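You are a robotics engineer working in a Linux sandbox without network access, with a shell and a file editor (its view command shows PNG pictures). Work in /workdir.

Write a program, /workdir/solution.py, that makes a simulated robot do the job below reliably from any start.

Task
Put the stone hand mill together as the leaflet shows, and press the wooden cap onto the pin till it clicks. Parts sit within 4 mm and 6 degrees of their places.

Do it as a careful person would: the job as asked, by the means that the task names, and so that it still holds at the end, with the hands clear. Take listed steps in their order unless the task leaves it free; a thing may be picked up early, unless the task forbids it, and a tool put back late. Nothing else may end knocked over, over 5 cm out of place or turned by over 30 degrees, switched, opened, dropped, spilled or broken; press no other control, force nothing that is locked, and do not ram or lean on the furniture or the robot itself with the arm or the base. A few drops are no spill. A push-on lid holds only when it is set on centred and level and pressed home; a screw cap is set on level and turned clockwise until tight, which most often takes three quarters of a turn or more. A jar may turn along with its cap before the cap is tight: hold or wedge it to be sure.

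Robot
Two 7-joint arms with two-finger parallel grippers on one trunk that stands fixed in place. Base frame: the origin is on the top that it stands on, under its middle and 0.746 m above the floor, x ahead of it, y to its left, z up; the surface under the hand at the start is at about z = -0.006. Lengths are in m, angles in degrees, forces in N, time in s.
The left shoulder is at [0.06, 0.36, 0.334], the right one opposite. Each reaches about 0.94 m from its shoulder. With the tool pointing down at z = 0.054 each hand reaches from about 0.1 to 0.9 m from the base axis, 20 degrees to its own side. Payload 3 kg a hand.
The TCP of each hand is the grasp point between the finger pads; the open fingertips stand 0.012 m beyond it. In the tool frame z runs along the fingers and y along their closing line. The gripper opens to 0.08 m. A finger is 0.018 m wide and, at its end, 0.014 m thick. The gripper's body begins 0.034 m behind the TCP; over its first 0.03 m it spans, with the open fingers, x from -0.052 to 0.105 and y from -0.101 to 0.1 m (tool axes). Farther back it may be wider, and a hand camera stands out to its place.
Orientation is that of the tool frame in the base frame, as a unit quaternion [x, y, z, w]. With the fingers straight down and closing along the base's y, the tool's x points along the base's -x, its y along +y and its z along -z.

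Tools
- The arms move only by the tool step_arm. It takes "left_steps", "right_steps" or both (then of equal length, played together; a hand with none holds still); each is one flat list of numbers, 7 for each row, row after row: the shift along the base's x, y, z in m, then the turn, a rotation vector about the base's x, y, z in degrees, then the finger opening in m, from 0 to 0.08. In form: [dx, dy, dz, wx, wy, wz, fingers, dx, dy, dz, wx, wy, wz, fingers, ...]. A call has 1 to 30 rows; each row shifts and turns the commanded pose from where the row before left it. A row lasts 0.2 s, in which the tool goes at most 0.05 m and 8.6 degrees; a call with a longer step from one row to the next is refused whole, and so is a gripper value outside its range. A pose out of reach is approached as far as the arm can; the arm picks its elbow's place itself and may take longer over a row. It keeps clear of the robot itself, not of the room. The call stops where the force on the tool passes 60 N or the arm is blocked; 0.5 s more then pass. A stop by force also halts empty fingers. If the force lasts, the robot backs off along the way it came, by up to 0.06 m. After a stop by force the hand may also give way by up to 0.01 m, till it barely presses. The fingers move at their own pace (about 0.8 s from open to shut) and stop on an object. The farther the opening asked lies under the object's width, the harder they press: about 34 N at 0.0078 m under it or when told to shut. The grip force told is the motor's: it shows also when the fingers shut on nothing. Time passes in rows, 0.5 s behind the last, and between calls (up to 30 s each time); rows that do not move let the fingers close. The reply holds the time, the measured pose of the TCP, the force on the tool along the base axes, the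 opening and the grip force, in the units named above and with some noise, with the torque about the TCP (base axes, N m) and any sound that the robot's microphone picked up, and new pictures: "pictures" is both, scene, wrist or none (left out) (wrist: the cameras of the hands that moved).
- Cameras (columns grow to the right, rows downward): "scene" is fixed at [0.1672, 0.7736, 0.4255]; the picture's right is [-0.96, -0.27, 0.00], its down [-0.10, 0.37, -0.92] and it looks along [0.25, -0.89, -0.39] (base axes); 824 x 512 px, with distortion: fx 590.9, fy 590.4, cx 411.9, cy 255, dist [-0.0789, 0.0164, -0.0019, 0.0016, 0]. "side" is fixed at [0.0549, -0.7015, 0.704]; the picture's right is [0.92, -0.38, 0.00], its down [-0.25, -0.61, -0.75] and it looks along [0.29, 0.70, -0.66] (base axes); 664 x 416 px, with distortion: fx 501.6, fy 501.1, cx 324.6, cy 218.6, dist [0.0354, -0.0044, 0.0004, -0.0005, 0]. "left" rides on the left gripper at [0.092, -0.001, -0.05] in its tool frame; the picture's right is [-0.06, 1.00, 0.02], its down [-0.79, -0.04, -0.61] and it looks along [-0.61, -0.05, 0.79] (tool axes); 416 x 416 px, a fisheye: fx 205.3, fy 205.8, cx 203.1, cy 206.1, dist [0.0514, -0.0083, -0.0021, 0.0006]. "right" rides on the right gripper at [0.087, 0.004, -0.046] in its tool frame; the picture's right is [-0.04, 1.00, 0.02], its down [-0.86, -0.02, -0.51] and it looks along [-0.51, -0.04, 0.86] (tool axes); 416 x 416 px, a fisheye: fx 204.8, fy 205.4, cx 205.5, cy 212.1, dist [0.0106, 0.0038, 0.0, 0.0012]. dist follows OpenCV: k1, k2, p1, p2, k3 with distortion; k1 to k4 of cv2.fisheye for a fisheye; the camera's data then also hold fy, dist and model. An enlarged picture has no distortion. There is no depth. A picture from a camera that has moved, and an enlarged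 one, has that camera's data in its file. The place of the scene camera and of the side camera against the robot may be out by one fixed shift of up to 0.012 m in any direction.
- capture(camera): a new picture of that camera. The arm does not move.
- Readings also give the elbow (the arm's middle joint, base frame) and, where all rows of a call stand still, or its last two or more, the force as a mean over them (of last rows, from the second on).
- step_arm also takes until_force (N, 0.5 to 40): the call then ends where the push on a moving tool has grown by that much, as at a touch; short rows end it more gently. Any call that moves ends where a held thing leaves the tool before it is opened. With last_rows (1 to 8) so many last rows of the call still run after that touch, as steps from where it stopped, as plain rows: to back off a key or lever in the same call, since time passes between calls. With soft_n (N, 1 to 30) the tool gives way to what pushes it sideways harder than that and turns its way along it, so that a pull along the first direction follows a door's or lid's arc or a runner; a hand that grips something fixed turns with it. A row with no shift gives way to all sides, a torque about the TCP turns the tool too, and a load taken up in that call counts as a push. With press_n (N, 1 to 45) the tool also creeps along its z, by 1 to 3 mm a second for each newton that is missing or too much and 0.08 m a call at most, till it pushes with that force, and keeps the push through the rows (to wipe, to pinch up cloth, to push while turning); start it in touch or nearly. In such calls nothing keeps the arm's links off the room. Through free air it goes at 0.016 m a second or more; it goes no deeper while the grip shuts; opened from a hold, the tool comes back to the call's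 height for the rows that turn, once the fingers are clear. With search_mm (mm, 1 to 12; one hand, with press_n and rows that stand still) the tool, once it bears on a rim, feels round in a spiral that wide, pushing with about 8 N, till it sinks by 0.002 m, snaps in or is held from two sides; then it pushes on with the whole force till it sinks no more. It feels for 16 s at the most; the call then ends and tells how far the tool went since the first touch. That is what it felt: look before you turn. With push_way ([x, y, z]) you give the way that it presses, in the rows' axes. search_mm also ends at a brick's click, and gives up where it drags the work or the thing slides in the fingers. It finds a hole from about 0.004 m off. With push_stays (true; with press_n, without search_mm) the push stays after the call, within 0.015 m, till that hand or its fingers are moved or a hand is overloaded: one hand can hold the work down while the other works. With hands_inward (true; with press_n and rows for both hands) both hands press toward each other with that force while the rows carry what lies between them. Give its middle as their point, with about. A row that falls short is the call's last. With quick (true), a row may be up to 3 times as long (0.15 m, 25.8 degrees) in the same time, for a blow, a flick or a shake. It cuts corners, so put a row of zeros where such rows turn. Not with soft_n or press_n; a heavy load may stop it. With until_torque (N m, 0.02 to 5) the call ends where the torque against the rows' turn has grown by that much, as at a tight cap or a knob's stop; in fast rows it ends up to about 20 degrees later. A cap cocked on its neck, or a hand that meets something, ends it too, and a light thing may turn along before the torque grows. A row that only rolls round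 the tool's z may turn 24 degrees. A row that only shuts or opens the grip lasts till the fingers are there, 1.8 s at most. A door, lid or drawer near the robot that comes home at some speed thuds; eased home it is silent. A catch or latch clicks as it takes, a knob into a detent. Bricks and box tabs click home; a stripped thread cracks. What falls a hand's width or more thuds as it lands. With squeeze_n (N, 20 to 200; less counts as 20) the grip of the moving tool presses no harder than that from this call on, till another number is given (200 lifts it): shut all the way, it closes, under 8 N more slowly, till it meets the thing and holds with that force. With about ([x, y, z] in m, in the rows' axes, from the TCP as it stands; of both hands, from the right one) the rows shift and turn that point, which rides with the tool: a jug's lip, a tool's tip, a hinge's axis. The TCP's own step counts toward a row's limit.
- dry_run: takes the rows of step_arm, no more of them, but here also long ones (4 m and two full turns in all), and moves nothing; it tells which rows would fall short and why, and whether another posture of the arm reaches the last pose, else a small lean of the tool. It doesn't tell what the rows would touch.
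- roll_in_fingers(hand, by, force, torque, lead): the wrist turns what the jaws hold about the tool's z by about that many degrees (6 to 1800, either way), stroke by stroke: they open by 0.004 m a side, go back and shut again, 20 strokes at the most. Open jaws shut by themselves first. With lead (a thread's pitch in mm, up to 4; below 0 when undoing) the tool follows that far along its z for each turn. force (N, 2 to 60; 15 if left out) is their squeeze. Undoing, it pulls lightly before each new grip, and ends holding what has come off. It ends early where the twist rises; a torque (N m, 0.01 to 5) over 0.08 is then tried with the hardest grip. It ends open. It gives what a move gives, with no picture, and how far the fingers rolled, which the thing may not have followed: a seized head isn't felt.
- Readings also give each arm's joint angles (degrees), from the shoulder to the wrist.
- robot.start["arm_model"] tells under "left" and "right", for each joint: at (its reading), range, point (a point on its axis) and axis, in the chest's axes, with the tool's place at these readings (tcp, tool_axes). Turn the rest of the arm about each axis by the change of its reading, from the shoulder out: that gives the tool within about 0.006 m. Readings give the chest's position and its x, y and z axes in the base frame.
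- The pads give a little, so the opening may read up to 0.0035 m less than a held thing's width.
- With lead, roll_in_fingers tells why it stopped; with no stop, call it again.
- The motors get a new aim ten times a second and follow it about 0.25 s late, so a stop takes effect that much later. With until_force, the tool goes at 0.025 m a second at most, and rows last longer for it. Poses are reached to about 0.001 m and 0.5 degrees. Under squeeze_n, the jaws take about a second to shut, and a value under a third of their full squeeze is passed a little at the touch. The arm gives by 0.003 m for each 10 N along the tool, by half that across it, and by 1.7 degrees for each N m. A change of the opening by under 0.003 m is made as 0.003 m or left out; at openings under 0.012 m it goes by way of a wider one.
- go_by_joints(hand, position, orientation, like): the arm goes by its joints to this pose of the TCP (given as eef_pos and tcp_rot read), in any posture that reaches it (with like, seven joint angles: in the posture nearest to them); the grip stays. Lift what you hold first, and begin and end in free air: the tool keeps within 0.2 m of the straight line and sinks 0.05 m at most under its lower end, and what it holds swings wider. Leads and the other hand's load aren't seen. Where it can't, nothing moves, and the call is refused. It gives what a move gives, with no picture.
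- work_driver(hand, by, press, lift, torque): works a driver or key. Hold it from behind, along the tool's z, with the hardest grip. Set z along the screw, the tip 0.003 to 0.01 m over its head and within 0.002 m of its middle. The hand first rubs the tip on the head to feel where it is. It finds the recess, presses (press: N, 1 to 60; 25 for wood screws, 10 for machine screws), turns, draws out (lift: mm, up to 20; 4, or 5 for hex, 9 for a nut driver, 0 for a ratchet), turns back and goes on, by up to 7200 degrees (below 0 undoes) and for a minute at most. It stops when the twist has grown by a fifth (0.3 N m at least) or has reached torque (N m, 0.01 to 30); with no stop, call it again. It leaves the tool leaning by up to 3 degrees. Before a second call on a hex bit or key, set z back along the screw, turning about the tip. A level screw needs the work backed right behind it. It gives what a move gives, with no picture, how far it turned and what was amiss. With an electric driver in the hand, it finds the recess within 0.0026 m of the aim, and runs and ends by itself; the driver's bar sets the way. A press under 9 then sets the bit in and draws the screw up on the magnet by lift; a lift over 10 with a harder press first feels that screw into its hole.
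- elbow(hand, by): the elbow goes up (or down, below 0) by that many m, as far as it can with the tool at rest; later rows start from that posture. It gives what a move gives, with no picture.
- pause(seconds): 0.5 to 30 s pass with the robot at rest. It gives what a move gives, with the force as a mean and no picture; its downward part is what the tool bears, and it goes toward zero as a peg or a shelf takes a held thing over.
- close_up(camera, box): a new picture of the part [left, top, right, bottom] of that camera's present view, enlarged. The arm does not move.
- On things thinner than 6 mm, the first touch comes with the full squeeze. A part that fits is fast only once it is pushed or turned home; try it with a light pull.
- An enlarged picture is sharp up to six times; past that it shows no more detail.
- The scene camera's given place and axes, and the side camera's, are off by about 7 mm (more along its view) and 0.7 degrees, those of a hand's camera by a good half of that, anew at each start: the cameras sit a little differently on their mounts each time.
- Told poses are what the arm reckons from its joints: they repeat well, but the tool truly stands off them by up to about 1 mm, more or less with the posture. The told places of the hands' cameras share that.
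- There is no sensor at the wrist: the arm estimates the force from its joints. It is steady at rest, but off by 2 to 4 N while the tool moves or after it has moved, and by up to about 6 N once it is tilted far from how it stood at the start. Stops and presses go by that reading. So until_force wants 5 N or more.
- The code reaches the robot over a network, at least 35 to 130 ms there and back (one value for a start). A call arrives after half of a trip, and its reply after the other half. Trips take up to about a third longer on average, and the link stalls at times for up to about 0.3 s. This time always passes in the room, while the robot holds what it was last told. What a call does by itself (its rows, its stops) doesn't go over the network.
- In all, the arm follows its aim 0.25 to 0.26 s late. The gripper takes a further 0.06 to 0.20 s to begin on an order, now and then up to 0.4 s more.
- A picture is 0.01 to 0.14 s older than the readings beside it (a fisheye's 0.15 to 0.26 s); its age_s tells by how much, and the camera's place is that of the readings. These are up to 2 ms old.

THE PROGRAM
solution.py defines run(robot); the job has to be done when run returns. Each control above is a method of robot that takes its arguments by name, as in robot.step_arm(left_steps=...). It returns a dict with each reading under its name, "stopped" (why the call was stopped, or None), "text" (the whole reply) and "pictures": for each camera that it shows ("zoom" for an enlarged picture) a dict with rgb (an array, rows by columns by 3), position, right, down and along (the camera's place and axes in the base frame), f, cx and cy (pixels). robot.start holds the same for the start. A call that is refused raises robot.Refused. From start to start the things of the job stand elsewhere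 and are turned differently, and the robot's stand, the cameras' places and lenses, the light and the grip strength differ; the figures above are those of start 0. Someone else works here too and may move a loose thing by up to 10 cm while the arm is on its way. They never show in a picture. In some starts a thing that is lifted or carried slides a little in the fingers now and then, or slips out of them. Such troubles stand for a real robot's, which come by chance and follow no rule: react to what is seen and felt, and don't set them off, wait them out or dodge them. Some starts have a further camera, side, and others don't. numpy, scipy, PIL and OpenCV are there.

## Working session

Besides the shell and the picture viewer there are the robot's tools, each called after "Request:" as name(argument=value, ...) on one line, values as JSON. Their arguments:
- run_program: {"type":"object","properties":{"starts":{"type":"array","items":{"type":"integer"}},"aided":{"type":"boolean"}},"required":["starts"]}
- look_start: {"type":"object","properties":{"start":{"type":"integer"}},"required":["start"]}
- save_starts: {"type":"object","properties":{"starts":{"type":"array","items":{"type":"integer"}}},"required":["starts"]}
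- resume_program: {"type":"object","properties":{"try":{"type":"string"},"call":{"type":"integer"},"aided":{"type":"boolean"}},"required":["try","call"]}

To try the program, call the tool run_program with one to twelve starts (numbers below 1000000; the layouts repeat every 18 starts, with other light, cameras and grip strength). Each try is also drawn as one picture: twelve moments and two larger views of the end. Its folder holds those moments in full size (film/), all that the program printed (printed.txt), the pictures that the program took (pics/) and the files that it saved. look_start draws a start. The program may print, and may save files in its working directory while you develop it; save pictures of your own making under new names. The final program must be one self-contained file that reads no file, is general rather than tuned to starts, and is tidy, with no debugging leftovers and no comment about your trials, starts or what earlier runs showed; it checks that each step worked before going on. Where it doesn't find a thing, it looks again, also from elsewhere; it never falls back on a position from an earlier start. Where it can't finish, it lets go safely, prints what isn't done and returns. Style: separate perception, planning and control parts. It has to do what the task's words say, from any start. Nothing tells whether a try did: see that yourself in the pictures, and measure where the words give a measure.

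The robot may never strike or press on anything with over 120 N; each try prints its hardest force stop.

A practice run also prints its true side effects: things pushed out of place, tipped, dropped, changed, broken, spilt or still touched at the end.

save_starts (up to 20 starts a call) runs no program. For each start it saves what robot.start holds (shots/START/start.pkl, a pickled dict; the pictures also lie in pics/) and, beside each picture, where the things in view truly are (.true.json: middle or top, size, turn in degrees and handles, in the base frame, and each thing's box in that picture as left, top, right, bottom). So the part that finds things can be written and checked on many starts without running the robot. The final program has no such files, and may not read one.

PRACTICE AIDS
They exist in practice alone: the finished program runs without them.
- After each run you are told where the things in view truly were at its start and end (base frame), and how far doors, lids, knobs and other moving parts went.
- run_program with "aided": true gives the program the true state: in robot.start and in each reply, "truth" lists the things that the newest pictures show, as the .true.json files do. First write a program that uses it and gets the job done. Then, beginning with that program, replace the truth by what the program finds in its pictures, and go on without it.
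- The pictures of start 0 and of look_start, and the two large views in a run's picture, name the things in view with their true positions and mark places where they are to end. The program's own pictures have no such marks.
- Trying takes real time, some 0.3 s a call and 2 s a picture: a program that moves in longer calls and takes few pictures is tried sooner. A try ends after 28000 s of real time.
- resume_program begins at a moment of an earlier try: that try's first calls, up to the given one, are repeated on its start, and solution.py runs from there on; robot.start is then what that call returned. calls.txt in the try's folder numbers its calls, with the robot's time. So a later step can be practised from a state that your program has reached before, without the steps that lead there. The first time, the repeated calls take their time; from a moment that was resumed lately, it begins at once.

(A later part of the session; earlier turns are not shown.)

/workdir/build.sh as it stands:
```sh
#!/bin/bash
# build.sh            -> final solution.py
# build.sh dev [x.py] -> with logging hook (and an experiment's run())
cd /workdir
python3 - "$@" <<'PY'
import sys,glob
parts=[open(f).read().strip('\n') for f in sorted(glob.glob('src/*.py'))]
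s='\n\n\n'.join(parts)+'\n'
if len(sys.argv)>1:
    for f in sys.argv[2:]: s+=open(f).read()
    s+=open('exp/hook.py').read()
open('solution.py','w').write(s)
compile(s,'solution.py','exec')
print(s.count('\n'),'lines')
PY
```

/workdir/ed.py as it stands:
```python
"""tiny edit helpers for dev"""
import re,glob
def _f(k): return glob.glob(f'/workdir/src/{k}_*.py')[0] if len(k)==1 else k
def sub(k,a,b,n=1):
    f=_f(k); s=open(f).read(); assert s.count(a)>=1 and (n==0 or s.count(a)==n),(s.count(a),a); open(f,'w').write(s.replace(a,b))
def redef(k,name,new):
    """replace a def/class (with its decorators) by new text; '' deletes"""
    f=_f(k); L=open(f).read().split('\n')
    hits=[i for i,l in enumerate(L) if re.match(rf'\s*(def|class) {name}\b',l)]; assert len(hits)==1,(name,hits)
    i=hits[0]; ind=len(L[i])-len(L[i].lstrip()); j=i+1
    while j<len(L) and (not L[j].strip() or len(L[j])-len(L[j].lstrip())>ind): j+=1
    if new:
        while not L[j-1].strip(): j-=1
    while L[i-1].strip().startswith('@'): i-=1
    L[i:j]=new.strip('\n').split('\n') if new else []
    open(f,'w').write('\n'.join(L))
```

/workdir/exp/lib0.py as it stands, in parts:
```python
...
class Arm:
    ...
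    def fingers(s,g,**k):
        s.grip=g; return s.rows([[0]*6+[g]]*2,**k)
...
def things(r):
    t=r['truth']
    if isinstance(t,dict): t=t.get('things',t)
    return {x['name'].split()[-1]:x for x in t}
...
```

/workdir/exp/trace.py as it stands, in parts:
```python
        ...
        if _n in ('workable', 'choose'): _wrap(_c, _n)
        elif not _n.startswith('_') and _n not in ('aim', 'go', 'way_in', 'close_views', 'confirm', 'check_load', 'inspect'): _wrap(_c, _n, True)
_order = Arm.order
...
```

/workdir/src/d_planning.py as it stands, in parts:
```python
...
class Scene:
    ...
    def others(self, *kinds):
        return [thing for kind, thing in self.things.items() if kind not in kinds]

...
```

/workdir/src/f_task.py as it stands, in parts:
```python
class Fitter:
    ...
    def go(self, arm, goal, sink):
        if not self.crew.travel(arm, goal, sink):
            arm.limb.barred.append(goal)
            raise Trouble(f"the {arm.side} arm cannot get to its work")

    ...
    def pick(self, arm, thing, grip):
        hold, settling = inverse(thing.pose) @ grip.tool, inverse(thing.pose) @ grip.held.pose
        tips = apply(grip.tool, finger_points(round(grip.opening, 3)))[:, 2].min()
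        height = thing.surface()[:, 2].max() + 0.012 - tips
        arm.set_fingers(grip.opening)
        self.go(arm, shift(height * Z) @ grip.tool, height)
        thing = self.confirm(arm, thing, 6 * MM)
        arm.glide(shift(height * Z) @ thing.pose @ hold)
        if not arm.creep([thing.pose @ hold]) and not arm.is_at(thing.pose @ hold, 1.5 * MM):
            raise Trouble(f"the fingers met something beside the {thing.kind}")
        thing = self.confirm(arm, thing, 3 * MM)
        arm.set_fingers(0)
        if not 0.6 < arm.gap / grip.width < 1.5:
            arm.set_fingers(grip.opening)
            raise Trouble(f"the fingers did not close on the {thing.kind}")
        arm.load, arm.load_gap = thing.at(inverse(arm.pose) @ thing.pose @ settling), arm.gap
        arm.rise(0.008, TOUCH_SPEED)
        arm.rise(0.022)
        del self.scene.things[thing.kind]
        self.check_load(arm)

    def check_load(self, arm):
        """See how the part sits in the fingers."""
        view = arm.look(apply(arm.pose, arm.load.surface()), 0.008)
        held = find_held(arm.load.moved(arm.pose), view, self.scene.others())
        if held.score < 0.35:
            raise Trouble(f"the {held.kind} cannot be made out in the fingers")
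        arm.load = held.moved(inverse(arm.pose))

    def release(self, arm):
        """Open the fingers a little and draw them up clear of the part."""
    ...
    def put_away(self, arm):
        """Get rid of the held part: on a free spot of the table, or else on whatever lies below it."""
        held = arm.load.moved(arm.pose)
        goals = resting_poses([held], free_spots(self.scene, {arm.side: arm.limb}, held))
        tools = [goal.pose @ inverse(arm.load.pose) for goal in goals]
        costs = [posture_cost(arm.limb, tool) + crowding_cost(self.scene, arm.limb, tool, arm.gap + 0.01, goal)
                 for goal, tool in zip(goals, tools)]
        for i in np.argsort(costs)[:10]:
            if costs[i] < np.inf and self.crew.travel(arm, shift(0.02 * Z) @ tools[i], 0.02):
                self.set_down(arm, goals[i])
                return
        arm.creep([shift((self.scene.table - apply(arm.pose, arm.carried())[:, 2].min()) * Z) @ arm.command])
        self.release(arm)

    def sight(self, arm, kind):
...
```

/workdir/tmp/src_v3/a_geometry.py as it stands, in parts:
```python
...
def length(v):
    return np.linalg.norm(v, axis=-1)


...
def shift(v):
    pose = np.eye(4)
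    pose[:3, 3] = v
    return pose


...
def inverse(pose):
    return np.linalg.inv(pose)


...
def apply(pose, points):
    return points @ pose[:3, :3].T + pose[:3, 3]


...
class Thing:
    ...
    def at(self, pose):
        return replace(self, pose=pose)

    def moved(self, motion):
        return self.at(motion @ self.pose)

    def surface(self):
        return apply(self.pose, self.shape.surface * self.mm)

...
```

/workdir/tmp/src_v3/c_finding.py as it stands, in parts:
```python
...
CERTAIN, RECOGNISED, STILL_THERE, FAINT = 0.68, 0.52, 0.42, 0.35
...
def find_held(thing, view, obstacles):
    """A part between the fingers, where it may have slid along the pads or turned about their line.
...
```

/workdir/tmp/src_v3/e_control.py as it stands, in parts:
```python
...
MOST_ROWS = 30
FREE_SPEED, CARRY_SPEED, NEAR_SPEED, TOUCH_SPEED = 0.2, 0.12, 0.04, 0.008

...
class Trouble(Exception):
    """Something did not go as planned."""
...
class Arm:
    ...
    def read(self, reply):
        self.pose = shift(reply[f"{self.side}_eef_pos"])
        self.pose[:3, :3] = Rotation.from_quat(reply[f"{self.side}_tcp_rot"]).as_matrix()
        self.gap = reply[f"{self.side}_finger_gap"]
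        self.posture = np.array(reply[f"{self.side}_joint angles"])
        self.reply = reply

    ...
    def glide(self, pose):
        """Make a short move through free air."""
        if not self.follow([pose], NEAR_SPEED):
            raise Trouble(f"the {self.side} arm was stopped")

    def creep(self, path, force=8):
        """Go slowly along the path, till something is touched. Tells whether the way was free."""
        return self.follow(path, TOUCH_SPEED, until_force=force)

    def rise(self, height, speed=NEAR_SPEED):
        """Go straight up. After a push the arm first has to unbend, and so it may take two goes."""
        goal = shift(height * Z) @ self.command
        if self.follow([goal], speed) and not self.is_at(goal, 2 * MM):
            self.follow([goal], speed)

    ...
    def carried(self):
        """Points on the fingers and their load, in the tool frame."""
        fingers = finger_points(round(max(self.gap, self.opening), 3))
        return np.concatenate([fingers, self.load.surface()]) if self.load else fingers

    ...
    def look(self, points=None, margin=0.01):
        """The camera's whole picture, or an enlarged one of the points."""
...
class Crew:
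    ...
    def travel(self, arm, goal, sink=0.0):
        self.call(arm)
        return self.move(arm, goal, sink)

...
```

```bash
cd /workdir && cat src/c_*.py; cat exp/drop.py; cat exp/mock.py
```

```text
# How each thing may rest: its tilt, and the turns to try with it (degrees).
ATTITUDES = {
    "base": [(0, [0])],
    "stone": [(0, range(0, 180, 15))],
    "pin": [(0, [0]), (90, range(0, 360, 10))],
    "bridge": [(0, range(0, 180, 8)), (10, range(0, 360, 10)), (90, range(0, 90, 30))],
    "cap": [(0, [0]), (90, range(0, 360, 60)), (180, [0])],
    "handle": [(0, [0]), (86, range(0, 360, 10))],
    "board": [(0, range(0, 90, 3))],
    "leaflet": [(0, range(-24, 25, 2))],
}
SIZES = np.arange(0.88, 1.13, 0.04)
CELL = 0.06
CERTAIN, RECOGNISED, STILL_THERE, FAINT = 0.68, 0.52, 0.42, 0.35


def doubted(thing, obstacles):
    """The thing with its score lowered as far as it cuts into others."""
    return replace(thing, score=thing.score - thing.overlap(obstacles))


def candidates(kind, scales, spots, views, obstacles=(), count=1):
    """The likeliest places of a thing that rests near one of the spots, the best first."""
    guesses = [Thing(kind, turn(yaw * Z) @ turn(tilt * Y), scale).set_down(0 * Z)
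               for scale in scales for tilt, yaws in ATTITUDES[kind] for yaw in yaws]
    steps = span_of(CELL / 2, 3 * MM)
    found = sweep(guesses, spots, lattice(steps, steps, [0]), views, obstacles)[:150]
    return distinct(best_first(doubted(thing, obstacles) for thing in found), 0.02, count)


def look_alikes(thing):
    """The thing in those poses that are hard to tell apart from afar."""
    turns = {
        "stone": [0 * Z, 180 * Z],
        "pin": [0 * X, 180 * X],
        "handle": [0 * X, 180 * X],
        "bridge": [angle * X for angle in range(0, 180, 30)],
        "cap": [0 * X, 180 * X, *(apply(turn(angle * Z), 90 * X) for angle in range(0, 360, 60))],
        "rack": [angle * Z for angle in range(0, 360, 90)],
    }.get(thing.kind, [0 * Z])
    return [thing.moved(turn_about(thing.middle, thing.pose[:3, :3] @ degrees)) for degrees in turns]


def refine(guess, views, obstacles):
    """The exact pose of a thing that lies within a centimetre of the guess, from close views."""
    freedom = SLIDING if guess.kind == "base" else FREE
    rough = fit(guess, views, freedom, 6 * MM, obstacles)
    starts = [guess, *(rough.moved(shift(step * axis(rough.pose))) for step in span_of(freedom[2] / 2, 5 * MM))]
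    return best_first(doubted(fit(start, views, freedom, 3 * MM, obstacles), obstacles) for start in starts)[0]


def identify(guess, views, obstacles):
    """The same for a thing that may also lie another way round."""
    return best_first([refine(thing, views, obstacles) for thing in look_alikes(guess)])[0]


def overview(views, spots):
    """The base and the leaflet, roughly; nothing unless both are seen."""
    found = candidates("base", SIZES, spots, views) + candidates("leaflet", [1.0], spots, views)
    return found if len(found) == 2 and found[0].score > 0.46 and found[1].score > 0.38 else []


def measure_base(face, views):
    """The base, with its size, from close views and a first guess at the middle of its face."""
    guesses = [Thing("base", shift(face - BED_HEIGHT * scale * MM * Z), scale) for scale in SIZES]
    best = best_first([fit(guess, views[:3], LEVEL_AND_SIZE, 6 * MM) for guess in guesses])[0]
    return fit(best, views, LEVEL_AND_SIZE, 2 * MM)


def find_board(views, spots, scale, obstacles):
    """The board that lies near one of the spots, with sockets or without; nothing if none is seen."""
    found = candidates("board", [scale], spots, views, obstacles)
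    if not found:
        return []
    racks = [fit(rack, views, SLIDING) for rack in look_alikes(replace(found[0], kind="rack"))]
    racks = best_first(racks)
    if racks[0].score > racks[-1].score + 0.06 and racks[0].score > 0.3:
        return racks[:1]
    near = spots[length(spots - found[0].middle) < 1.5 * CELL]
    return [board for board in candidates("board", SIZES, near, views, obstacles) if board.score > 0.45]


def track(thing, view, obstacles):
    """A thing that may have slid a little since it was measured."""
    return best_first([fit(thing, [view], SLIDING, reach * MM, obstacles) for reach in (1.5, 3, 6)])[0]


def find_held(thing, view, obstacles):
    """A part between the fingers, where it may have slid along the pads or turned about their line.

    One view hardly tells such a turn from a slide, so a large slip is believed only where it fits clearly better."""
    def best_fit(starts, reaches, slide, swivel):
        give = 0.1 if thing.kind in ("stone", "bridge") else 0.01
        freedom = (slide, 1 * MM, slide, give, swivel, give, 0)
        return best_first(fit(start, [view], freedom, reach * MM, obstacles, view.tool)
                          for start in starts for reach in reaches)[0]

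    firm, slipped = best_fit([thing], (2, 5), 1 * MM, 0.005), best_fit([thing], (2, 5), 4 * MM, 0.2)
    if max(firm.score, slipped.score) < CERTAIN:
        starts = [thing.moved(view.tool @ shift(np.array([x, 0, z]) * MM) @ turn(angle * Y) @ inverse(view.tool))
                  for x, z, angle in lattice((-6, 0, 6), (0, 6), (-15, 0, 15))]
        slipped = best_first([slipped, best_fit(starts, (5,), 4 * MM, 0.2)])[0]
    return slipped if slipped.score > firm.score + 0.08 else firm
exec(open('exp/sim.py').read().split("if __name__")[0])
def dropped(n,kind,seed):
    rng=np.random.default_rng([n,seed]); sc=mkscene(n)
    for k in SEATS:
        if k==kind: break
        sc.add(sc.things[k].at(sc.seat(k)))
    t0=sc.things[kind]; base=sc.things['base']
    while True:
        tilt={'pin':[90],'handle':[86],'cap':[0,90,90,180],'bridge':[0]}[kind]
        R=turn(rng.uniform(0,360)*Z)@turn(rng.choice(tilt)*Y)@turn((kind=='bridge')*rng.choice([0,90])*X)
        p=t0.middle+rng.uniform(0,0.5)*(base.middle-t0.middle)+apply(turn(rng.uniform(0,360)*Z),X)*rng.uniform(0.02,0.13); p[2]=sc.table
        if length((p-base.middle)[:2])<0.085: continue
        t=t0.at(R); on=[b for b in sc.others() if b.kind in('rack','board') and b.distance(p+5*MM*Z)<0]
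        if on: p[2]+=10*on[0].mm
        steps=[(0,0)]+[(d,a) for d in np.arange(1,50,1.5) for a in range(0,360,30)]
        for d,a in steps:
            c=t.set_down(p+apply(turn(a*Z),X)*d*MM); S=np.concatenate([c.surface(),apply(c.pose,c.shape.core[::5]*c.mm)])
            if length((c.middle-base.middle)[:2])>0.09 and all(o.distance(S).min()>-0.3*MM for o in sc.others(kind) if length(o.middle-c.middle)<o.extent+c.extent) and sc.column_clearance(S)>0 and mast_clearance(S)>0: break
        else: continue
        sc.add(c); return sc,c
def anygrip(sc,t):
    for g in sorted(grips(sc,t),key=lambda g:g.cost+lean_cost(g.tool)):
        if g.cost+lean_cost(g.tool)>26: break
        if sc.clearance(apply(g.tool,finger_points(round(g.opening,3))),t.kind,enough=6*MM)<1*MM: continue
        for l in limbs.values():
            c=g.cost+posture_cost(l,g.tool)
            if c<26 and c+crowding_cost(sc,l,g.tool,g.opening,t)<28: return c
def plot(sc,t,extra=()):
    im=np.full((300,300,3),255,np.uint8); g=lattice(np.arange(300)[::-1]-150,np.arange(300)[::-1]-150,[0])*MM+[*t.middle[:2],sc.table]
    for h,c in ((5,220),(15,170),(27,140),(50,90)):
        for o in sc.others(t.kind): im.reshape(-1,3)[o.distance(g+h*sc.scale*MM*Z)<0]=c
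    im.reshape(-1,3)[length(g[:,None,:2]-sc.columns).min(1)<COLUMN_RADIUS]=(0,0,200)
    for P,c in [(t.surface(),(255,0,0)),*extra]:
        for p in P: cv2.circle(im,(int(150-(p[1]-t.middle[1])*1e3),int(150-(p[0]-t.middle[0])*1e3)),1,c,-1)
    return im
if __name__=='__main__':
    kind,seeds=eval(sys.argv[1]); bad=[]; tot=0; t0=time.time()
    for seed in seeds:
        for n in range(18):
            sc,t=dropped(n,kind,seed); tot+=1
            if anygrip(sc,t) is None: bad.append((f'{n}/{seed}',plot(sc,t)))
    print(kind,len(bad),'of',tot,[b[0] for b in bad],round(time.time()-t0))
    if bad: montage([b[1] for b in bad[:28]],f'tmp/drop_{kind}.png',7,220,[b[0] for b in bad[:28]])
exec(open('exp/sim.py').read().split("if __name__")[0])
import traceback
class Fake:
    class Refused(Exception): pass
    def __init__(s,n,W):
        s.start=pickle.load(open(f'shots/{n}/start.pkl','rb')); s.W=W; s.L=mklimbs(); s.notes=[]; s.pics=0; s.calls=0
        s.q={k:np.array(s.start[k+'_joint angles']) for k in s.L}; s.T={k:s.L[k].tool(s.q[k]) for k in s.L}; s.gap={k:0.08 for k in s.L}; s.held={}
    def note(s,t):
        t=t+'@'+'/'.join(f.name for f in traceback.extract_stack() if f.name in('pick','insert','set_down','park','survey','calibrate','close_views','press_cap','release','raise_hands','find_base'))
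        if t not in s.notes: s.notes.append(t)
    def reply(s,stopped=None,text=''):
        r=dict(stopped=stopped,text=text,clock=0); s.calls+=1
        for k in s.L: r.update({k+'_eef_pos':origin(s.T[k]).copy(),k+'_tcp_rot':Rotation.from_matrix(s.T[k][:3,:3]).as_quat(),k+'_finger_gap':s.gap[k],k+'_wrist_force':[0,0,0],k+'_joint angles':s.q[k]})
        return r
    def put(s,k,q):
        l=s.L[k]; s.q[k]=q; s.T[k]=T=l.tool(q)
        if k in s.held: s.W.add(s.held[k].moved(T))
        P=apply(T,l.body(q))
        for o in s.W.others():
            near=P[length(P-o.middle)<o.extent]
            if len(near) and o.distance(near).min()<0.001: s.note(f'{k[0]} hits {o.kind}')
        if s.W.clearance(P,*s.W.things)<-0.005: s.note(f'{k[0]} edge')
        if abs(swivel(l,q))>25: s.note(f'{k[0]} swivel')
        R=np.array(model[k]['range'])
        if ((q<R[:,0])|(q>R[:,1])).any(): s.note(f'{k[0]} limit{np.flatnonzero((q<R[:,0])|(q>R[:,1]))+1}')
    def step_arm(s,**a):
        k='left' if 'left_steps' in a else 'right'; rows=np.reshape(a[k+'_steps'],(-1,7)); T=s.T[k]
        assert len(rows)<=30 and length(rows[:,:3]).max()<=0.05 and length(rows[:,3:6]).max()<=8.6 and 0<=rows[0,6]<=0.08
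        for i,r in enumerate(rows):
            T=shift(r[:3])@turn_about(origin(T),r[3:6])@T
            if i%4==3 or i==len(rows)-1: s.put(k,s.L[k].settle(T,s.q[k],False))
        g=rows[-1,6]
        if g==0 and k not in s.held and s.gap[k]>0:
            o=min((s.W.things[x] for x in SEATS),key=lambda o:o.distance(origin(T)[None])[0])
            s.gap[k]=0
            if o.distance(origin(T)[None])[0]<0.015: s.held[k]=EXPECT[0].moved(inverse(T)); s.gap[k]=EXPECT[1]
        elif g>0:
            h=s.held.pop(k,None); s.gap[k]=g
            if h and h.kind=='bridge' and s.W.is_over_bed(s.W.things['bridge']): s.W.add(s.W.things['bridge'].moved(shift(-0.0035*Z)))
        if 'until_force' in a and s.gap[k]==0: return s.reply('force','heard: snap')
        return s.reply()
    def go_by_joints(s,hand,position,orientation,like):
        for q in joint_line([s.q[hand],np.array(like)],4): s.put(hand,q)
        return s.reply()
    def pause(s,seconds): return s.reply()
    def pic(s,k):
        s.pics+=1; P=s.T[k]@s.L[k].camera.told_mount
        return dict(S0['pictures'][k],position=origin(P),right=P[:3,0],down=P[:3,1],along=P[:3,2])
    def capture(s,camera): return dict(pictures={camera:s.pic(camera)})
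    def close_up(s,camera,box): return dict(pictures={'zoom':s.pic(camera)})
EXPECT=[None,0]; _pick=Fitter.pick
def _pk(self,arm,thing,grip): EXPECT[:]=grip.held,grip.width; STEPS.append(thing.kind[0]+arm.side[0].upper()); return _pick(self,arm,thing,grip)
Fitter.pick=_pk
_lo=lookout
def lookout(scene,limb,entry,load,gap):
    p=_lo(scene,limb,entry,load,gap); v=limb.camera.preview(p,gap)
    STEPS[-1]+=f"({length((origin(p)-origin(entry))[:2])*1e3:.0f}:"+','.join(f"{v.shows(landmarks(scene.things[n],load.kind),[load.moved(p),*scene.others(n)]).mean():.1f}" for n in TAKERS[load.kind])+')'
    return p
def true(kind,views=None):
    t=W.things[kind]
    if views is not None and sum(len(visible_outline(t,v,W.others(kind))[0])>=8 for v in views)<min(2,max(len(views),1)): return replace(t,score=0)
    return replace(t,score=0.8)
overview=lambda v,s:[true('base'),true('leaflet')]
calibrate=lambda cam,v,c,r,k:W.things['base'].on_axis(BED_HEIGHT)[2]
measure_base=lambda f,v:true('base')
find_board=lambda v,sp,s,o:[true(k) for k in('board','rack') if k in W.things]
candidates=lambda kind,sc,sp,v,o=(),count=1:[t for t in [true(kind,v)] if t.score]
identify=refine=lambda g,v,o:true(g.kind,v)
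track=find_held=lambda t,v,o:true(t.kind,[v])
def trial(n,world):
    global W,STEPS; W=world; STEPS=[]; f=Fake(n,W); t0=time.time(); out=[]
    globals()['print']=lambda *a,**k:out.append(' '.join(map(str,a)))
    try: run(f)
    except Exception: out.append(traceback.format_exc()[-700:])
    del globals()['print']
    return f"{' '.join(STEPS)} | {' '.join(out)} | {f.notes} {f.pics}p {f.calls}c {time.time()-t0:.0f}s"
if __name__=='__main__' and len(sys.argv)>1:
    for n in eval(sys.argv[1]): print(n,trial(n,mkscene(n)),flush=True)
```

```bash
cd /workdir && python3 - <<'EOF'
exec(open('ed.py').read())
sub('f','''        arm.load, arm.load_gap = thing.at(inverse(arm.pose) @ thing.pose @ settling), arm.gap
        arm.rise(0.008, TOUCH_SPEED)
        arm.rise(0.022)
        del self.scene.things[thing.kind]
        self.check_load(arm)
''','''        self.lift(arm, thing.at(thing.pose @ settling))

    def lift(self, arm, thing):
        """Lift the gripped part a little and look at it; one that hangs badly goes straight down again."""
        start, load = arm.command, thing.moved(inverse(arm.pose))
        arm.load, arm.load_gap = load, arm.gap
        arm.rise(0.008, TOUCH_SPEED)
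        arm.rise(0.022)
        del self.scene.things[thing.kind]
        if not self.sees_load(arm) or length(arm.load.middle - load.middle) > 0.01 or arm.gap < 0.8 * arm.load_gap:
            self.lower(arm, start)
            raise Trouble(f"the {thing.kind} did not sit well in the fingers")
''')
redef('f','check_load','''
    def sees_load(self, arm):
        """See how the part sits in the fingers. Tells whether it could be made out."""
        view = arm.look(apply(arm.pose, arm.load.surface()), 0.008)
        held = find_held(arm.load.moved(arm.pose), view, self.scene.others())
        if held.score > FAINT:
            arm.load = held.moved(inverse(arm.pose))
        return held.score > FAINT
''')
redef('f','set_down','''
    def lower(self, arm, tool):
        """Let the held part down, till it touches or the hand is at the pose, and let it go."""
        arm.creep([tool], 20 if arm.load.kind == "stone" else 6)
        self.release(arm)

    def set_down(self, arm, goal):
        """Put the held part down on the table."""
        self.go(arm, shift(HOVER * Z) @ goal.pose @ inverse(arm.load.pose), HOVER)
        if self.sees_load(arm):
            arm.glide(shift(0.012 * Z) @ goal.pose @ inverse(arm.load.pose))
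        self.lower(arm, goal.pose @ inverse(arm.load.pose))
''')
sub('f','''self.crew.travel(arm, shift(0.02 * Z) @ tools[i], 0.02):''','''self.crew.travel(arm, shift(HOVER * Z) @ tools[i], HOVER):''')
sub('f','''        arm.creep([shift((self.scene.table - apply(arm.pose, arm.carried())[:, 2].min()) * Z) @ arm.command])
        self.release(arm)
''','''        self.lower(arm, shift((self.scene.table - apply(arm.pose, arm.carried())[:, 2].min()) * Z) @ arm.command)
''')
sub('f','''            self.check_load(arm)
            goal = goal.at(''','''            if not self.sees_load(arm):
                raise Trouble(f"the {kind} cannot be made out in the fingers")
            goal = goal.at(''')
sub('e','''FREE_SPEED, CARRY_SPEED''','''HOVER = 0.035
FREE_SPEED, CARRY_SPEED''')
sub('c','0.68, 0.52, 0.42, 0.35','0.68, 0.55, 0.42, 0.35')
EOF
./build.sh dev exp/trace.py && cat exp/par.sh && time exp/par.sh exp/mock.py "range(9)" "[*range(9,18),24]"
```

```text
2140 lines
#!/bin/bash
# par.sh script listA listB
export OMP_NUM_THREADS=1 OPENBLAS_NUM_THREADS=1; cd /workdir
(timeout 570 python3 $1 "$2" > tmp/o1.txt 2>&1 &  timeout 570 python3 $1 "$3" > tmp/o2.txt 2>&1; wait); cat tmp/o1.txt tmp/o2.txt
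0 pL(12:1.0) sR(12:0.4) bR(25:0.8,1.0) cR(0:1.0) hL(12:1.0) | The mill is assembled. | [] 99p 274c 8s
1 pL(12:1.0) sR(12:0.4) bR(25:0.7,1.0) cL(12:1.0) hL(12:1.0) | The mill is assembled. | [] 99p 274c 15s
2 pL(12:1.0) sR(0:0.4) bL(25:0.7,1.0) cL(0:1.0) hL(12:1.0) | The mill is assembled. | ['r edge@raise_hands', 'r edge@find_base/park'] 99p 278c 8s
3 pL(12:1.0) sR(12:0.5) bL bL(40:1.0,1.0) cR(0:1.0) hR(12:1.0) | The mill is assembled. | [] 105p 309c 13s
4 pR(12:1.0) sR(12:0.4) bR(25:0.8,1.0) cL(12:1.0) hL(12:1.0) | The mill is assembled. | [] 99p 274c 14s
5 pL(12:1.0) sR(12:0.4) bR bR bL bR(25:0.7,1.0) cL(0:1.0) hR(12:1.0) | The mill is assembled. | ['r edge@raise_hands', 'r edge@find_base'] 119p 377c 40s
6 pL(12:1.0) sR(12:0.5) bR bL(40:1.0,1.0) cL(12:1.0) hR(12:1.0) | The mill is assembled. | [] 106p 302c 17s
7 pL(12:1.0) sR(12:0.4) bL bR bL(40:0.9,1.0) cL(0:1.0) hL(12:1.0) | The mill is assembled. | ['r edge@raise_hands', 'r edge@find_base/park'] 113p 341c 22s
8 pR(12:1.0) sR(12:0.4) bR(25:0.6,1.0) cR(25:1.0) hL(12:1.0) | The mill is assembled. | [] 99p 274c 12s
9 pL(12:1.0) sR(12:0.4) bL bL(40:0.9,1.0) cR(0:1.0) hR(12:1.0) | The mill is assembled. | [] 106p 307c 14s
10 pR(12:1.0) sL(12:0.4) bR(40:0.8,1.0) cR(12:1.0) hL hR(0:1.0) | The mill is assembled. | [] 106p 313c 15s
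11 pR(12:1.0) sR(12:0.4) bR(25:0.9,1.0) cL(12:1.0) hR(12:1.0) | The mill is assembled. | [] 99p 270c 13s
12 pR(12:1.0) sR(12:0.4) bR(40:0.9,1.0) cR(0:1.0) hR(0:1.0) | The mill is assembled. | [] 99p 268c 7s
13 pL(12:1.0) sR(12:0.4) bL(40:0.9,1.0) cL(0:1.0) hL(12:1.0) | The mill is assembled. | [] 99p 275c 10s
14 pL(12:1.0) sR(12:0.4) bL(25:0.9,1.0) cL(0:1.0) hR(12:1.0) | The mill is assembled. | [] 99p 279c 9s
15 pL(12:1.0) sR(12:0.4) bL(40:0.9,1.0) cL(0:1.0) hL(12:1.0) | The mill is assembled. | [] 99p 274c 10s
16 pR(12:1.0) sR(12:0.4) bL(40:0.9,1.0) cR(0:1.0) hL(12:1.0) | The mill is assembled. | [] 99p 273c 9s
17 pR(12:1.0) sL(12:0.4) bR bL(25:0.8,1.0) cR(12:1.0) hL(0:1.0) | The mill is assembled. | [] 105p 322c 19s
24 pL(12:1.0) sR(12:0.5) bR bR bR bL(40:1.0,1.0) cL(12:1.0) hR(12:1.0) | The mill is assembled. | [] 120p 366c 46s
real	2m31.694s
user	4m58.423s
sys	0m0.979s
```

Request:
run_program(starts=[62,68,54,72,73,75,76,79])

```text
start 62: the program ran to its end; ended at 1159 s after 757 calls; force stops 0; side effects: none; picture: runs/030_start62/film.png
truly, at the start (base frame, m): stone mill base middle [0.355, -0.033, 0.023], turned -94.0 degrees; steel pivot pin middle [0.404, -0.229, 0.038], turned 27.0 degrees; upper millstone middle [0.3, 0.205, 0.018], turned 104.0 degrees; wooden bridge middle [0.326, -0.417, 0.001], turned 170.0 degrees; wooden mill handle middle [0.278, -0.252, 0.052], turned 58.0 degrees; wooden pin cap middle [0.235, -0.361, 0.004], turned 167.0 degrees; beech socket board middle [0.362, -0.283, 0.005], turned -83.0 degrees; hand mill leaflet middle [0.616, 0.004, 0.124], turned -84.0 degrees; square beech board middle [0.275, 0.187, -0.003], turned -86.0 degrees
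truly, at the end (base frame, m): stone mill base middle [0.355, -0.033, 0.023], turned -94.0 degrees; steel pivot pin middle [0.354, -0.034, 0.063], turned 38.0 degrees; upper millstone middle [0.339, 0.222, 0.018], turned 100.0 degrees; wooden bridge middle [0.326, -0.417, 0.001], turned 170.0 degrees; wooden mill handle middle [0.278, -0.252, 0.052], turned 58.0 degrees; wooden pin cap middle [0.235, -0.361, 0.004], turned 167.0 degrees
Trouble: the stone slipped out of the fingers.
Trouble: the stone is no longer where it was.
Trouble: the stone is no longer where it was.
Trouble: the stone slipped out of the fingers.
Trouble: the stone slipped out of the fingers.
Trouble: the stone slipped out of the fingers.
Trouble: the stone is no longer where it was.
Trouble: the stone slipped out of the fingers.
Trouble: the stone slipped out of the fingers.
Trouble: the stone slipped out of the fingers.
Trouble: the stone is no longer where it was.
Trouble: the stone slipped out of the fingers.
Not done: the stone is not home.
Not done: the bridge is not home.
Not done: the cap is not home.
Not done: the handle is not home.
pictures 190 cpu 209

start 68: the program ran to its end; ended at 674 s after 457 calls; force stops 0; side effects: none; picture: runs/030_start68/film.png
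truly, at the start (base frame, m): stone mill base middle [0.284, 0.018, 0.02], turned -97.0 degrees; steel pivot pin middle [0.301, -0.178, 0.034], turned -122.0 degrees; upper millstone middle [0.253, 0.27, 0.016], turned -62.0 degrees; wooden bridge middle [0.164, -0.209, 0.006], turned 36.0 degrees; wooden mill handle middle [0.42, -0.173, 0.037], turned -137.0 degrees; wooden pin cap middle [0.34, -0.21, 0.013], turned -100.0 degrees; hand mill leaflet middle [0.564, 0.022, 0.125], turned -89.0 degrees; beech socket board middle [0.288, -0.221, 0.004], turned -85.0 degrees
truly, at the end (base frame, m): stone mill base middle [0.284, 0.018, 0.02], turned -97.0 degrees; steel pivot pin middle [0.284, 0.018, 0.057], turned -97.0 degrees; upper millstone middle [0.285, 0.018, 0.058], turned -122.0 degrees; wooden bridge middle [0.285, 0.018, 0.071], turned 58.0 degrees; wooden mill handle middle [0.326, -0.008, 0.096], turned -124.0 degrees; wooden pin cap middle [0.284, 0.018, 0.093], turned -80.0 degrees
Trouble: the stone slipped out of the fingers.
The mill is assembled.
pictures 108 cpu 134

start 54: the program ran to its end; ended at 692 s after 458 calls; force stops 0; side effects: none; picture: runs/030_start54/film.png
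truly, at the start (base frame, m): stone mill base middle [0.261, -0.005, 0.023], turned -85.0 degrees; steel pivot pin middle [0.331, -0.197, 0.036], turned 139.0 degrees; upper millstone middle [0.307, 0.229, 0.019], turned 143.0 degrees; wooden bridge middle [0.407, -0.369, 0.003], turned -65.0 degrees; wooden mill handle middle [0.267, -0.362, 0.039], turned 145.0 degrees; wooden pin cap middle [0.423, -0.252, 0.005], turned -35.0 degrees; hand mill leaflet middle [0.569, -0.028, 0.127], turned -86.0 degrees; square beech board middle [0.271, 0.211, -0.001], turned -92.0 degrees; beech socket board middle [0.289, -0.243, 0.006], turned -87.0 degrees
truly, at the end (base frame, m): stone mill base middle [0.263, -0.005, 0.023], turned -85.0 degrees; steel pivot pin middle [0.263, -0.005, 0.06], turned 131.0 degrees; upper millstone middle [0.263, -0.005, 0.06], turned 72.0 degrees; wooden bridge middle [0.263, -0.005, 0.074], turned 72.0 degrees; wooden mill handle middle [0.216, 0.01, 0.098], turned 68.0 degrees; wooden pin cap middle [0.263, -0.005, 0.095], turned 20.0 degrees
Trouble: the cap is no longer where it was.
The mill is assembled.
pictures 113 cpu 146

start 72: the program ran to its end; ended at 605 s after 393 calls; force stops 0; side effects: none; picture: runs/030_start72/film.png
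truly, at the start (base frame, m): stone mill base middle [0.261, -0.005, 0.023], turned -85.0 degrees; steel pivot pin middle [0.331, -0.197, 0.036], turned 139.0 degrees; upper millstone middle [0.307, 0.229, 0.019], turned 143.0 degrees; wooden bridge middle [0.407, -0.369, 0.003], turned -65.0 degrees; wooden mill handle middle [0.267, -0.362, 0.039], turned 145.0 degrees; wooden pin cap middle [0.423, -0.252, 0.005], turned -35.0 degrees; hand mill leaflet middle [0.569, -0.028, 0.127], turned -86.0 degrees; beech socket board middle [0.289, -0.243, 0.006], turned -87.0 degrees
truly, at the end (base frame, m): stone mill base middle [0.263, -0.005, 0.023], turned -85.0 degrees; steel pivot pin middle [0.262, -0.005, 0.06], turned 120.0 degrees; upper millstone middle [0.262, -0.005, 0.06], turned 77.0 degrees; wooden bridge middle [0.262, -0.005, 0.074], turned 77.0 degrees; wooden mill handle middle [0.214, 0.007, 0.098], turned 53.0 degrees; wooden pin cap middle [0.262, -0.005, 0.094], turned -2.0 degrees
The mill is assembled.
pictures 97 cpu 125

start 73: the program ran to its end; ended at 906 s after 573 calls; force stops 0; side effects: none; picture: runs/030_start73/film.png
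truly, at the start (base frame, m): stone mill base middle [0.354, 0.097, 0.028], turned -105.0 degrees; steel pivot pin middle [0.352, -0.1, 0.042], turned -15.0 degrees; upper millstone middle [0.339, 0.367, 0.025], turned -6.0 degrees; wooden bridge middle [0.427, -0.206, 0.014], turned -144.0 degrees; wooden mill handle middle [0.25, -0.26, 0.045], turned -156.0 degrees; wooden pin cap middle [0.191, -0.254, 0.01], turned -56.0 degrees; hand mill leaflet middle [0.584, 0.128, 0.132], turned -91.0 degrees; square beech board middle [0.328, 0.329, 0.005], turned -87.0 degrees; beech socket board middle [0.306, -0.143, 0.011], turned -92.0 degrees
truly, at the end (base frame, m): stone mill base middle [0.354, 0.097, 0.028], turned -105.0 degrees; steel pivot pin middle [0.355, 0.097, 0.066], turned 13.0 degrees; upper millstone middle [0.355, 0.097, 0.066], turned 70.0 degrees; wooden bridge middle [0.355, 0.097, 0.08], turned -110.0 degrees; wooden mill handle middle [0.308, 0.114, 0.105], turned -84.0 degrees; wooden pin cap middle [0.355, 0.097, 0.102], turned -110.0 degrees
Trouble: the stone slipped out of the fingers.
Trouble: the bridge slipped out of the fingers.
Trouble: there is no way to take hold of the cap.
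The mill is assembled.
pictures 136 cpu 211

start 75: the program ran to its end; ended at 722 s after 466 calls; force stops 0; side effects: none; picture: runs/030_start75/film.png
truly, at the start (base frame, m): stone mill base middle [0.247, 0.014, 0.026], turned -81.0 degrees; steel pivot pin middle [0.346, -0.182, 0.039], turned 23.0 degrees; upper millstone middle [0.316, 0.283, 0.022], turned -88.0 degrees; wooden bridge middle [0.239, -0.354, 0.013], turned 130.0 degrees; wooden mill handle middle [0.394, -0.202, 0.042], turned -150.0 degrees; wooden pin cap middle [0.399, -0.316, 0.008], turned -78.0 degrees; hand mill leaflet middle [0.544, 0.009, 0.131], turned -90.0 degrees; square beech board middle [0.3, 0.255, 0.003], turned -96.0 degrees; beech socket board middle [0.292, -0.252, 0.009], turned -89.0 degrees
truly, at the end (base frame, m): stone mill base middle [0.248, 0.014, 0.026], turned -81.0 degrees; steel pivot pin middle [0.247, 0.014, 0.062], turned 17.0 degrees; upper millstone middle [0.247, 0.014, 0.062], turned -120.0 degrees; wooden bridge middle [0.248, 0.014, 0.075], turned 61.0 degrees; wooden mill handle middle [0.289, -0.009, 0.099], turned -114.0 degrees; wooden pin cap middle [0.247, 0.014, 0.095], turned -8.0 degrees
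The mill is assembled.
pictures 107 cpu 143

start 76: the program ran to its end; ended at 758 s after 478 calls; force stops 0; side effects: none; picture: runs/030_start76/film.png
truly, at the start (base frame, m): stone mill base middle [0.278, 0.12, 0.02], turned -84.0 degrees; steel pivot pin middle [0.279, -0.118, 0.034], turned -134.0 degrees; upper millstone middle [0.262, 0.374, 0.016], turned 72.0 degrees; wooden bridge middle [0.144, -0.076, 0.006], turned 141.0 degrees; wooden mill handle middle [0.224, -0.274, 0.037], turned -64.0 degrees; wooden pin cap middle [0.324, -0.164, 0.012], turned 93.0 degrees; hand mill leaflet middle [0.515, 0.085, 0.124], turned -92.0 degrees; square beech board middle [0.308, 0.359, -0.004], turned -64.0 degrees; beech socket board middle [0.245, -0.151, 0.003], turned -108.0 degrees
truly, at the end (base frame, m): stone mill base middle [0.278, 0.121, 0.02], turned -84.0 degrees; steel pivot pin middle [0.278, 0.121, 0.058], turned -131.0 degrees; upper millstone middle [0.279, 0.121, 0.058], turned 58.0 degrees; wooden bridge middle [0.278, 0.121, 0.072], turned 58.0 degrees; wooden mill handle middle [0.237, 0.148, 0.097], turned -108.0 degrees; wooden pin cap middle [0.278, 0.121, 0.092], turned 108.0 degrees
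Trouble: the pin slipped out of the fingers.
The mill is assembled.
pictures 120 cpu 161

start 79: the program ran to its end; ended at 787 s after 519 calls; force stops 0; side effects: none; picture: runs/030_start79/film.png
truly, at the start (base frame, m): stone mill base middle [0.263, 0.066, 0.019], turned -112.0 degrees; steel pivot pin middle [0.278, -0.128, 0.033], turned 31.0 degrees; upper millstone middle [0.273, 0.354, 0.015], turned -180.0 degrees; wooden bridge middle [0.35, -0.1, 0.001], turned 106.0 degrees; wooden mill handle middle [0.237, -0.306, 0.036], turned 32.0 degrees; wooden pin cap middle [0.176, -0.109, 0.011], turned 7.0 degrees; hand mill leaflet middle [0.551, -0.003, 0.123], turned -96.0 degrees; beech socket board middle [0.235, -0.174, 0.003], turned -87.0 degrees
truly, at the end (base frame, m): stone mill base middle [0.262, 0.066, 0.019], turned -111.0 degrees; steel pivot pin middle [0.263, 0.066, 0.057], turned 46.0 degrees; upper millstone middle [0.263, 0.066, 0.057], turned -120.0 degrees; wooden bridge middle [0.263, 0.066, 0.071], turned -121.0 degrees; wooden mill handle middle [0.306, 0.042, 0.096], turned -35.0 degrees; wooden pin cap middle [0.263, 0.066, 0.091], turned -18.0 degrees
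The mill is assembled.
pictures 116 cpu 154
```

View /workdir/runs/030_start62/film.png

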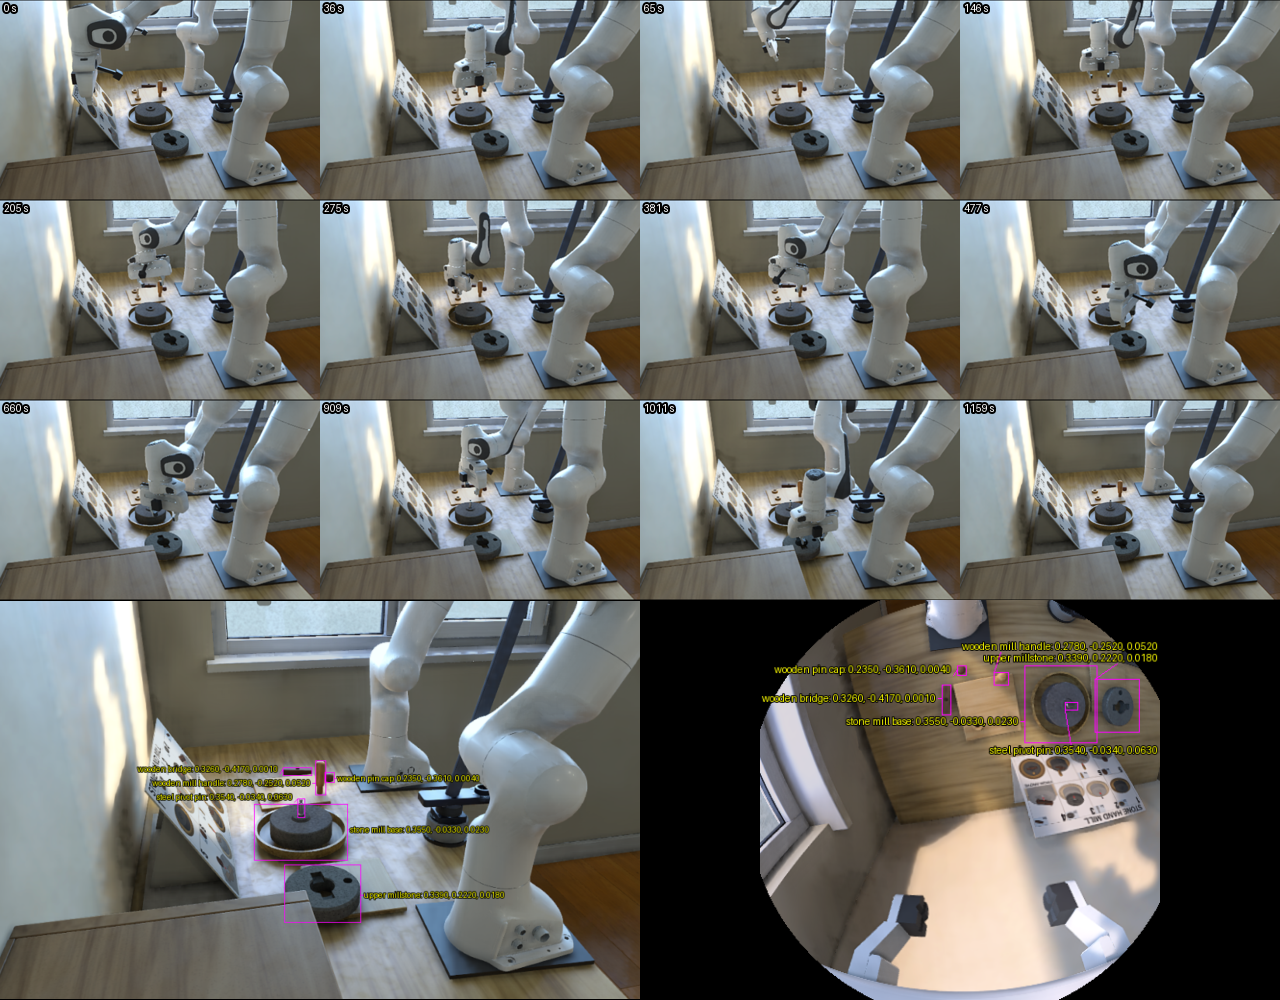

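```bash
cd /workdir && cat exp/trace.py exp/hook.py | head -90; wc runs/030_start62/trace.txt; grep -n -i "stone" runs/030_start62/trace.txt | head -40 | cut -c1-220
```

```text
# ---- dev trace ----
import re as _re, time as _time
np.set_printoptions(suppress=True, linewidth=200, precision=1)
_T = open('trace.txt', 'w')
_CLK = [0, 0]
def _say(*a): print(f'[{_CLK[0]:.0f}s c{_CLK[1]} p{len(_LOG) - 1}]', *a, file=_T, flush=True)
def _d(t):
    if isinstance(t, Thing): return f"{t.kind}({t.middle * 1e3} y{heading(t.pose[:3, 0]):.0f} t{t.tilt:.1f} q{t.score:.2f})"
    if isinstance(t, Plan): return f"Plan({t.side} cost {t.cost:.1f} grip {t.grip.cost:.1f} lean {angle_between(axis(t.grip.tool), -Z):.0f}>{angle_between(axis(t.end), -Z):.0f} {'final' if t.final else 'stage'} -> {_d(t.goal)})"
    if isinstance(t, Arm): return t.side
    if isinstance(t, list) and t and isinstance(t[0], Thing): return ' '.join(_d(x) for x in t)
    if isinstance(t, (str, bool, np.bool_, float, type(None))): return str(t)
    return '.'
def _wrap(owner, name, before=False):
    f = owner[name] if isinstance(owner, dict) else getattr(owner, name)
    def g(*a, **k):
        if before: _say('>', name, *[x for x in map(_d, a) if x != '.'])
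        t0 = _time.process_time(); r = f(*a, **k)
        if not before and not any(fr.name == 'identify' for fr in _tb.extract_stack()):
            _say(' ', name, _d(r), f'{_time.process_time() - t0:.1f}s')
            for x in a:
                for v in (x if isinstance(x, list) else [x]):
                    if isinstance(v, View) and isinstance(r, Thing): _LOG[v.index].setdefault('fits', []).append((r.kind, r.pose, r.scale, r.score))
        return r
    if isinstance(owner, dict): owner[name] = g
    else: setattr(owner, name, g)
for _n in ('identify', 'refine', 'candidates', 'measure_base', 'find_board', 'find_held', 'track'):
    if _n in globals(): _wrap(globals(), _n)
for _c in (Scout, Fitter):
    for _n in list(vars(_c)):
        if _n in ('workable', 'choose'): _wrap(_c, _n)
        elif not _n.startswith('_') and _n not in ('aim', 'go', 'way_in', 'close_views', 'confirm', 'check_load', 'inspect'): _wrap(_c, _n, True)
_order = Arm.order
def _p(self, control, goal, **o):
    start = origin(self.command).copy(); t0 = self.reply['clock']
    try: _order(self, control, goal, **o)
    except self.robot.Refused as e: _say('!! refused', e); raise
    finally:
        r = self.reply; _CLK[0] = r['clock']; like = o.get('like')
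        o = {k: v for k, v in o.items() if k in ('until_force', 'press_n', 'search_mm')}
        extra = ' '.join(l for l in r['text'].split('\n') if not l.startswith(('left', 'right', 'chest', 'clock', 'truth', 'stops so')))
        asked = (start if goal is None else origin(goal)) - start; err = origin(self.pose) - start - asked
        q = self.posture * self.limb.signs; sw = np.degrees(np.arcsin((turn(q[0] * Z) @ turn(q[1] * Y) @ turn(q[2] * Z))[2, 1]))
        if like: o = f'J {r["clock"] - t0:.1f}s dq {np.abs(self.posture - like).max():.0f} {np.round(self.posture).astype(int)}'
        _say('   ', self.side[0], o or '', 'ask', asked * 1e3, 'err', err * 1e3, 'z', round(self.pose[2, 3] * 1e3, 1), 'F', np.array(r[self.side + '_wrist_force']), 'gap', round(self.gap * 1e3, 1), f'SWIVEL {sw:.0f}' if abs(sw) > 18 else '', extra.replace('the force on the tool changed by as much as was asked', 'force').split('; the commanded')[0][:230])
Arm.order = _p
_look = Arm.look
def _l(self, *a):
    v = _look(self, *a); _LOG[v.index]['arm_pose'] = self.pose; return v
Arm.look = _l
_ci = Crew.__init__
class _Counting:
    def __init__(s, r): s._r = r; s.q = {}
    def __getattr__(s, n):
        x = getattr(s._r, n)
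        if n in ('start', 'Refused'): return x
        def g(**k):
            _CLK[1] += 1; r = x(**k)
            if n == 'dry_run' and 'fall short' in r['text']: _say('    dry:', r['text'][:5], r['text'].split('(', 1)[1][:110].replace('\n', ' '), s.q.get(r['text'].split()[0]))
            for sd in ('left', 'right'):
                if sd + '_joint angles' in r: s.q[sd] = np.round(r[sd + '_joint angles']).astype(int).tolist()
            return r
        return g
Crew.__init__ = lambda self, robot: _ci(self, _Counting(robot))
Trouble.__init__ = lambda self, m: (_say('!!', m), Exception.__init__(self, m))[1]


# ---- dev hook ----
import pickle as _pickle, traceback as _tb, time as _time
_LOG = []
TAG = ['']
_vi = View.__init__
def _init(self, picture, camera, gap):
    _vi(self, picture, camera, gap)
    if picture['rgb'] is camera.lens['rgb']: return
    self.index = len(_LOG)
    _LOG.append(dict(picture, gap=gap, cam=camera, tag=TAG[0] or '/'.join(f.name for f in _tb.extract_stack()[-5:-2])))
View.__init__ = _init
_run = run
def run(robot):
    t0 = _time.process_time()
    try:
        _run(robot)
    except Exception as e:
        open('crash.txt', 'w').write(_tb.format_exc()); print('CRASH', repr(e))
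    finally:
        for z in _LOG:
            c = z.pop('cam'); z['told_mount'] = c.told_mount; z['correction'] = c.correction
  530 11869 57185 runs/030_start62/trace.txt
80:[225s c142 p37] > search stone
81:[225s c142 p37]   candidates stone([300.  205.5  18.5] y105 t0.0 q0.66) stone([351.  -13.5  63.6] y150 t0.0 q0.41) stone([348.    7.5  63.6] y150 t0.0 q0.38) stone([369.  -10.5  95.7] y150 t0.0 q0.37) 6.3s
85:[250s c151 p40]   identify stone([299.9 204.8  19.1] y104 t0.2 q0.81) 4.6s
127:[319s c198 p51] > advance stone
128:[319s c198 p51]   choose Plan(right cost 0.1 grip 0.0 lean 0>0 final -> stone([354.2 -32.7  63.6] y60 t0.0 q0.81)) 0.1s
129:[319s c198 p51] > pick right stone([299.9 204.8  19.1] y104 t0.2 q0.81)
133:[329s c204 p52]   track stone([298.5 205.1  19.1] y104 t0.2 q0.63) 0.3s
136:[336s c208 p53]   track stone([298.2 205.4  19.1] y104 t0.2 q0.44) 0.3s
138:[338s c209 p53] > lift right stone([298.2 205.4  19.1] y104 t0.2 q0.44)
141:[341s c212 p53] !! the stone slipped out of the fingers
144:[344s c213 p53] > locate stone
151:[361s c226 p56]   identify stone([309.6 208.1  19.2] y103 t0.2 q0.81) 4.1s
158:[379s c241 p62] > advance stone
159:[379s c241 p62]   choose Plan(right cost 0.1 grip 0.0 lean 0>0 final -> stone([354.4 -33.5  63.6] y60 t0.0 q0.81)) 0.1s
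160:[379s c241 p62] > pick right stone([309.6 208.1  19.2] y103 t0.2 q0.81)
167:[396s c249 p63]   track stone([308.4 208.2  19.2] y103 t0.2 q0.58) 0.3s
170:[402s c253 p64]   track stone([307.8 208.5  19.2] y103 t0.2 q0.38) 0.3s
171:[402s c253 p64] !! the stone is no longer where it was
173:[405s c254 p64] > locate stone
180:[421s c266 p67]   identify stone([309.7 208.1  19.1] y103 t0.2 q0.82) 4.0s
187:[438s c281 p73] > advance stone
188:[438s c281 p73]   choose Plan(right cost 0.1 grip 0.0 lean 0>0 final -> stone([354.4 -33.6  63.6] y55 t0.0 q0.82)) 0.1s
189:[438s c281 p73] > pick right stone([309.7 208.1  19.1] y103 t0.2 q0.82)
195:[453s c288 p74]   track stone([308.7 208.2  19.1] y103 t0.2 q0.60) 0.3s
198:[459s c292 p75]   track stone([307.7 208.4  19.1] y103 t0.2 q0.36) 0.3s
199:[459s c292 p75] !! the stone is no longer where it was
201:[462s c293 p75] > locate stone
208:[482s c307 p78]   identify stone([309.7 208.2  19. ] y103 t0.1 q0.82) 4.4s
215:[499s c322 p84] > advance stone
216:[499s c322 p84]   choose Plan(right cost 0.1 grip 0.0 lean 0>0 final -> stone([354.4 -33.6  63.6] y54 t0.0 q0.82)) 0.1s
217:[499s c322 p84] > pick right stone([309.7 208.2  19. ] y103 t0.1 q0.82)
223:[515s c329 p85]   track stone([308.5 208.7  19. ] y103 t0.1 q0.71) 0.3s
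226:[522s c334 p86]   track stone([308.3 208.7  19. ] y103 t0.1 q0.52) 0.3s
228:[526s c335 p86] > lift right stone([308.3 208.7  19. ] y103 t0.1 q0.52)
231:[529s c338 p86] !! the stone slipped out of the fingers
234:[532s c339 p86] > locate stone
241:[549s c352 p89]   identify stone([321.5 212.5  19. ] y102 t0.2 q0.82) 4.4s
248:[567s c368 p95] > advance stone
249:[567s c368 p95]   choose Plan(right cost 0.1 grip 0.0 lean 0>0 final -> stone([354.6 -33.6  63.6] y39 t0.0 q0.82)) 0.1s
250:[567s c368 p95] > pick right stone([321.5 212.5  19. ] y102 t0.2 q0.82)
```

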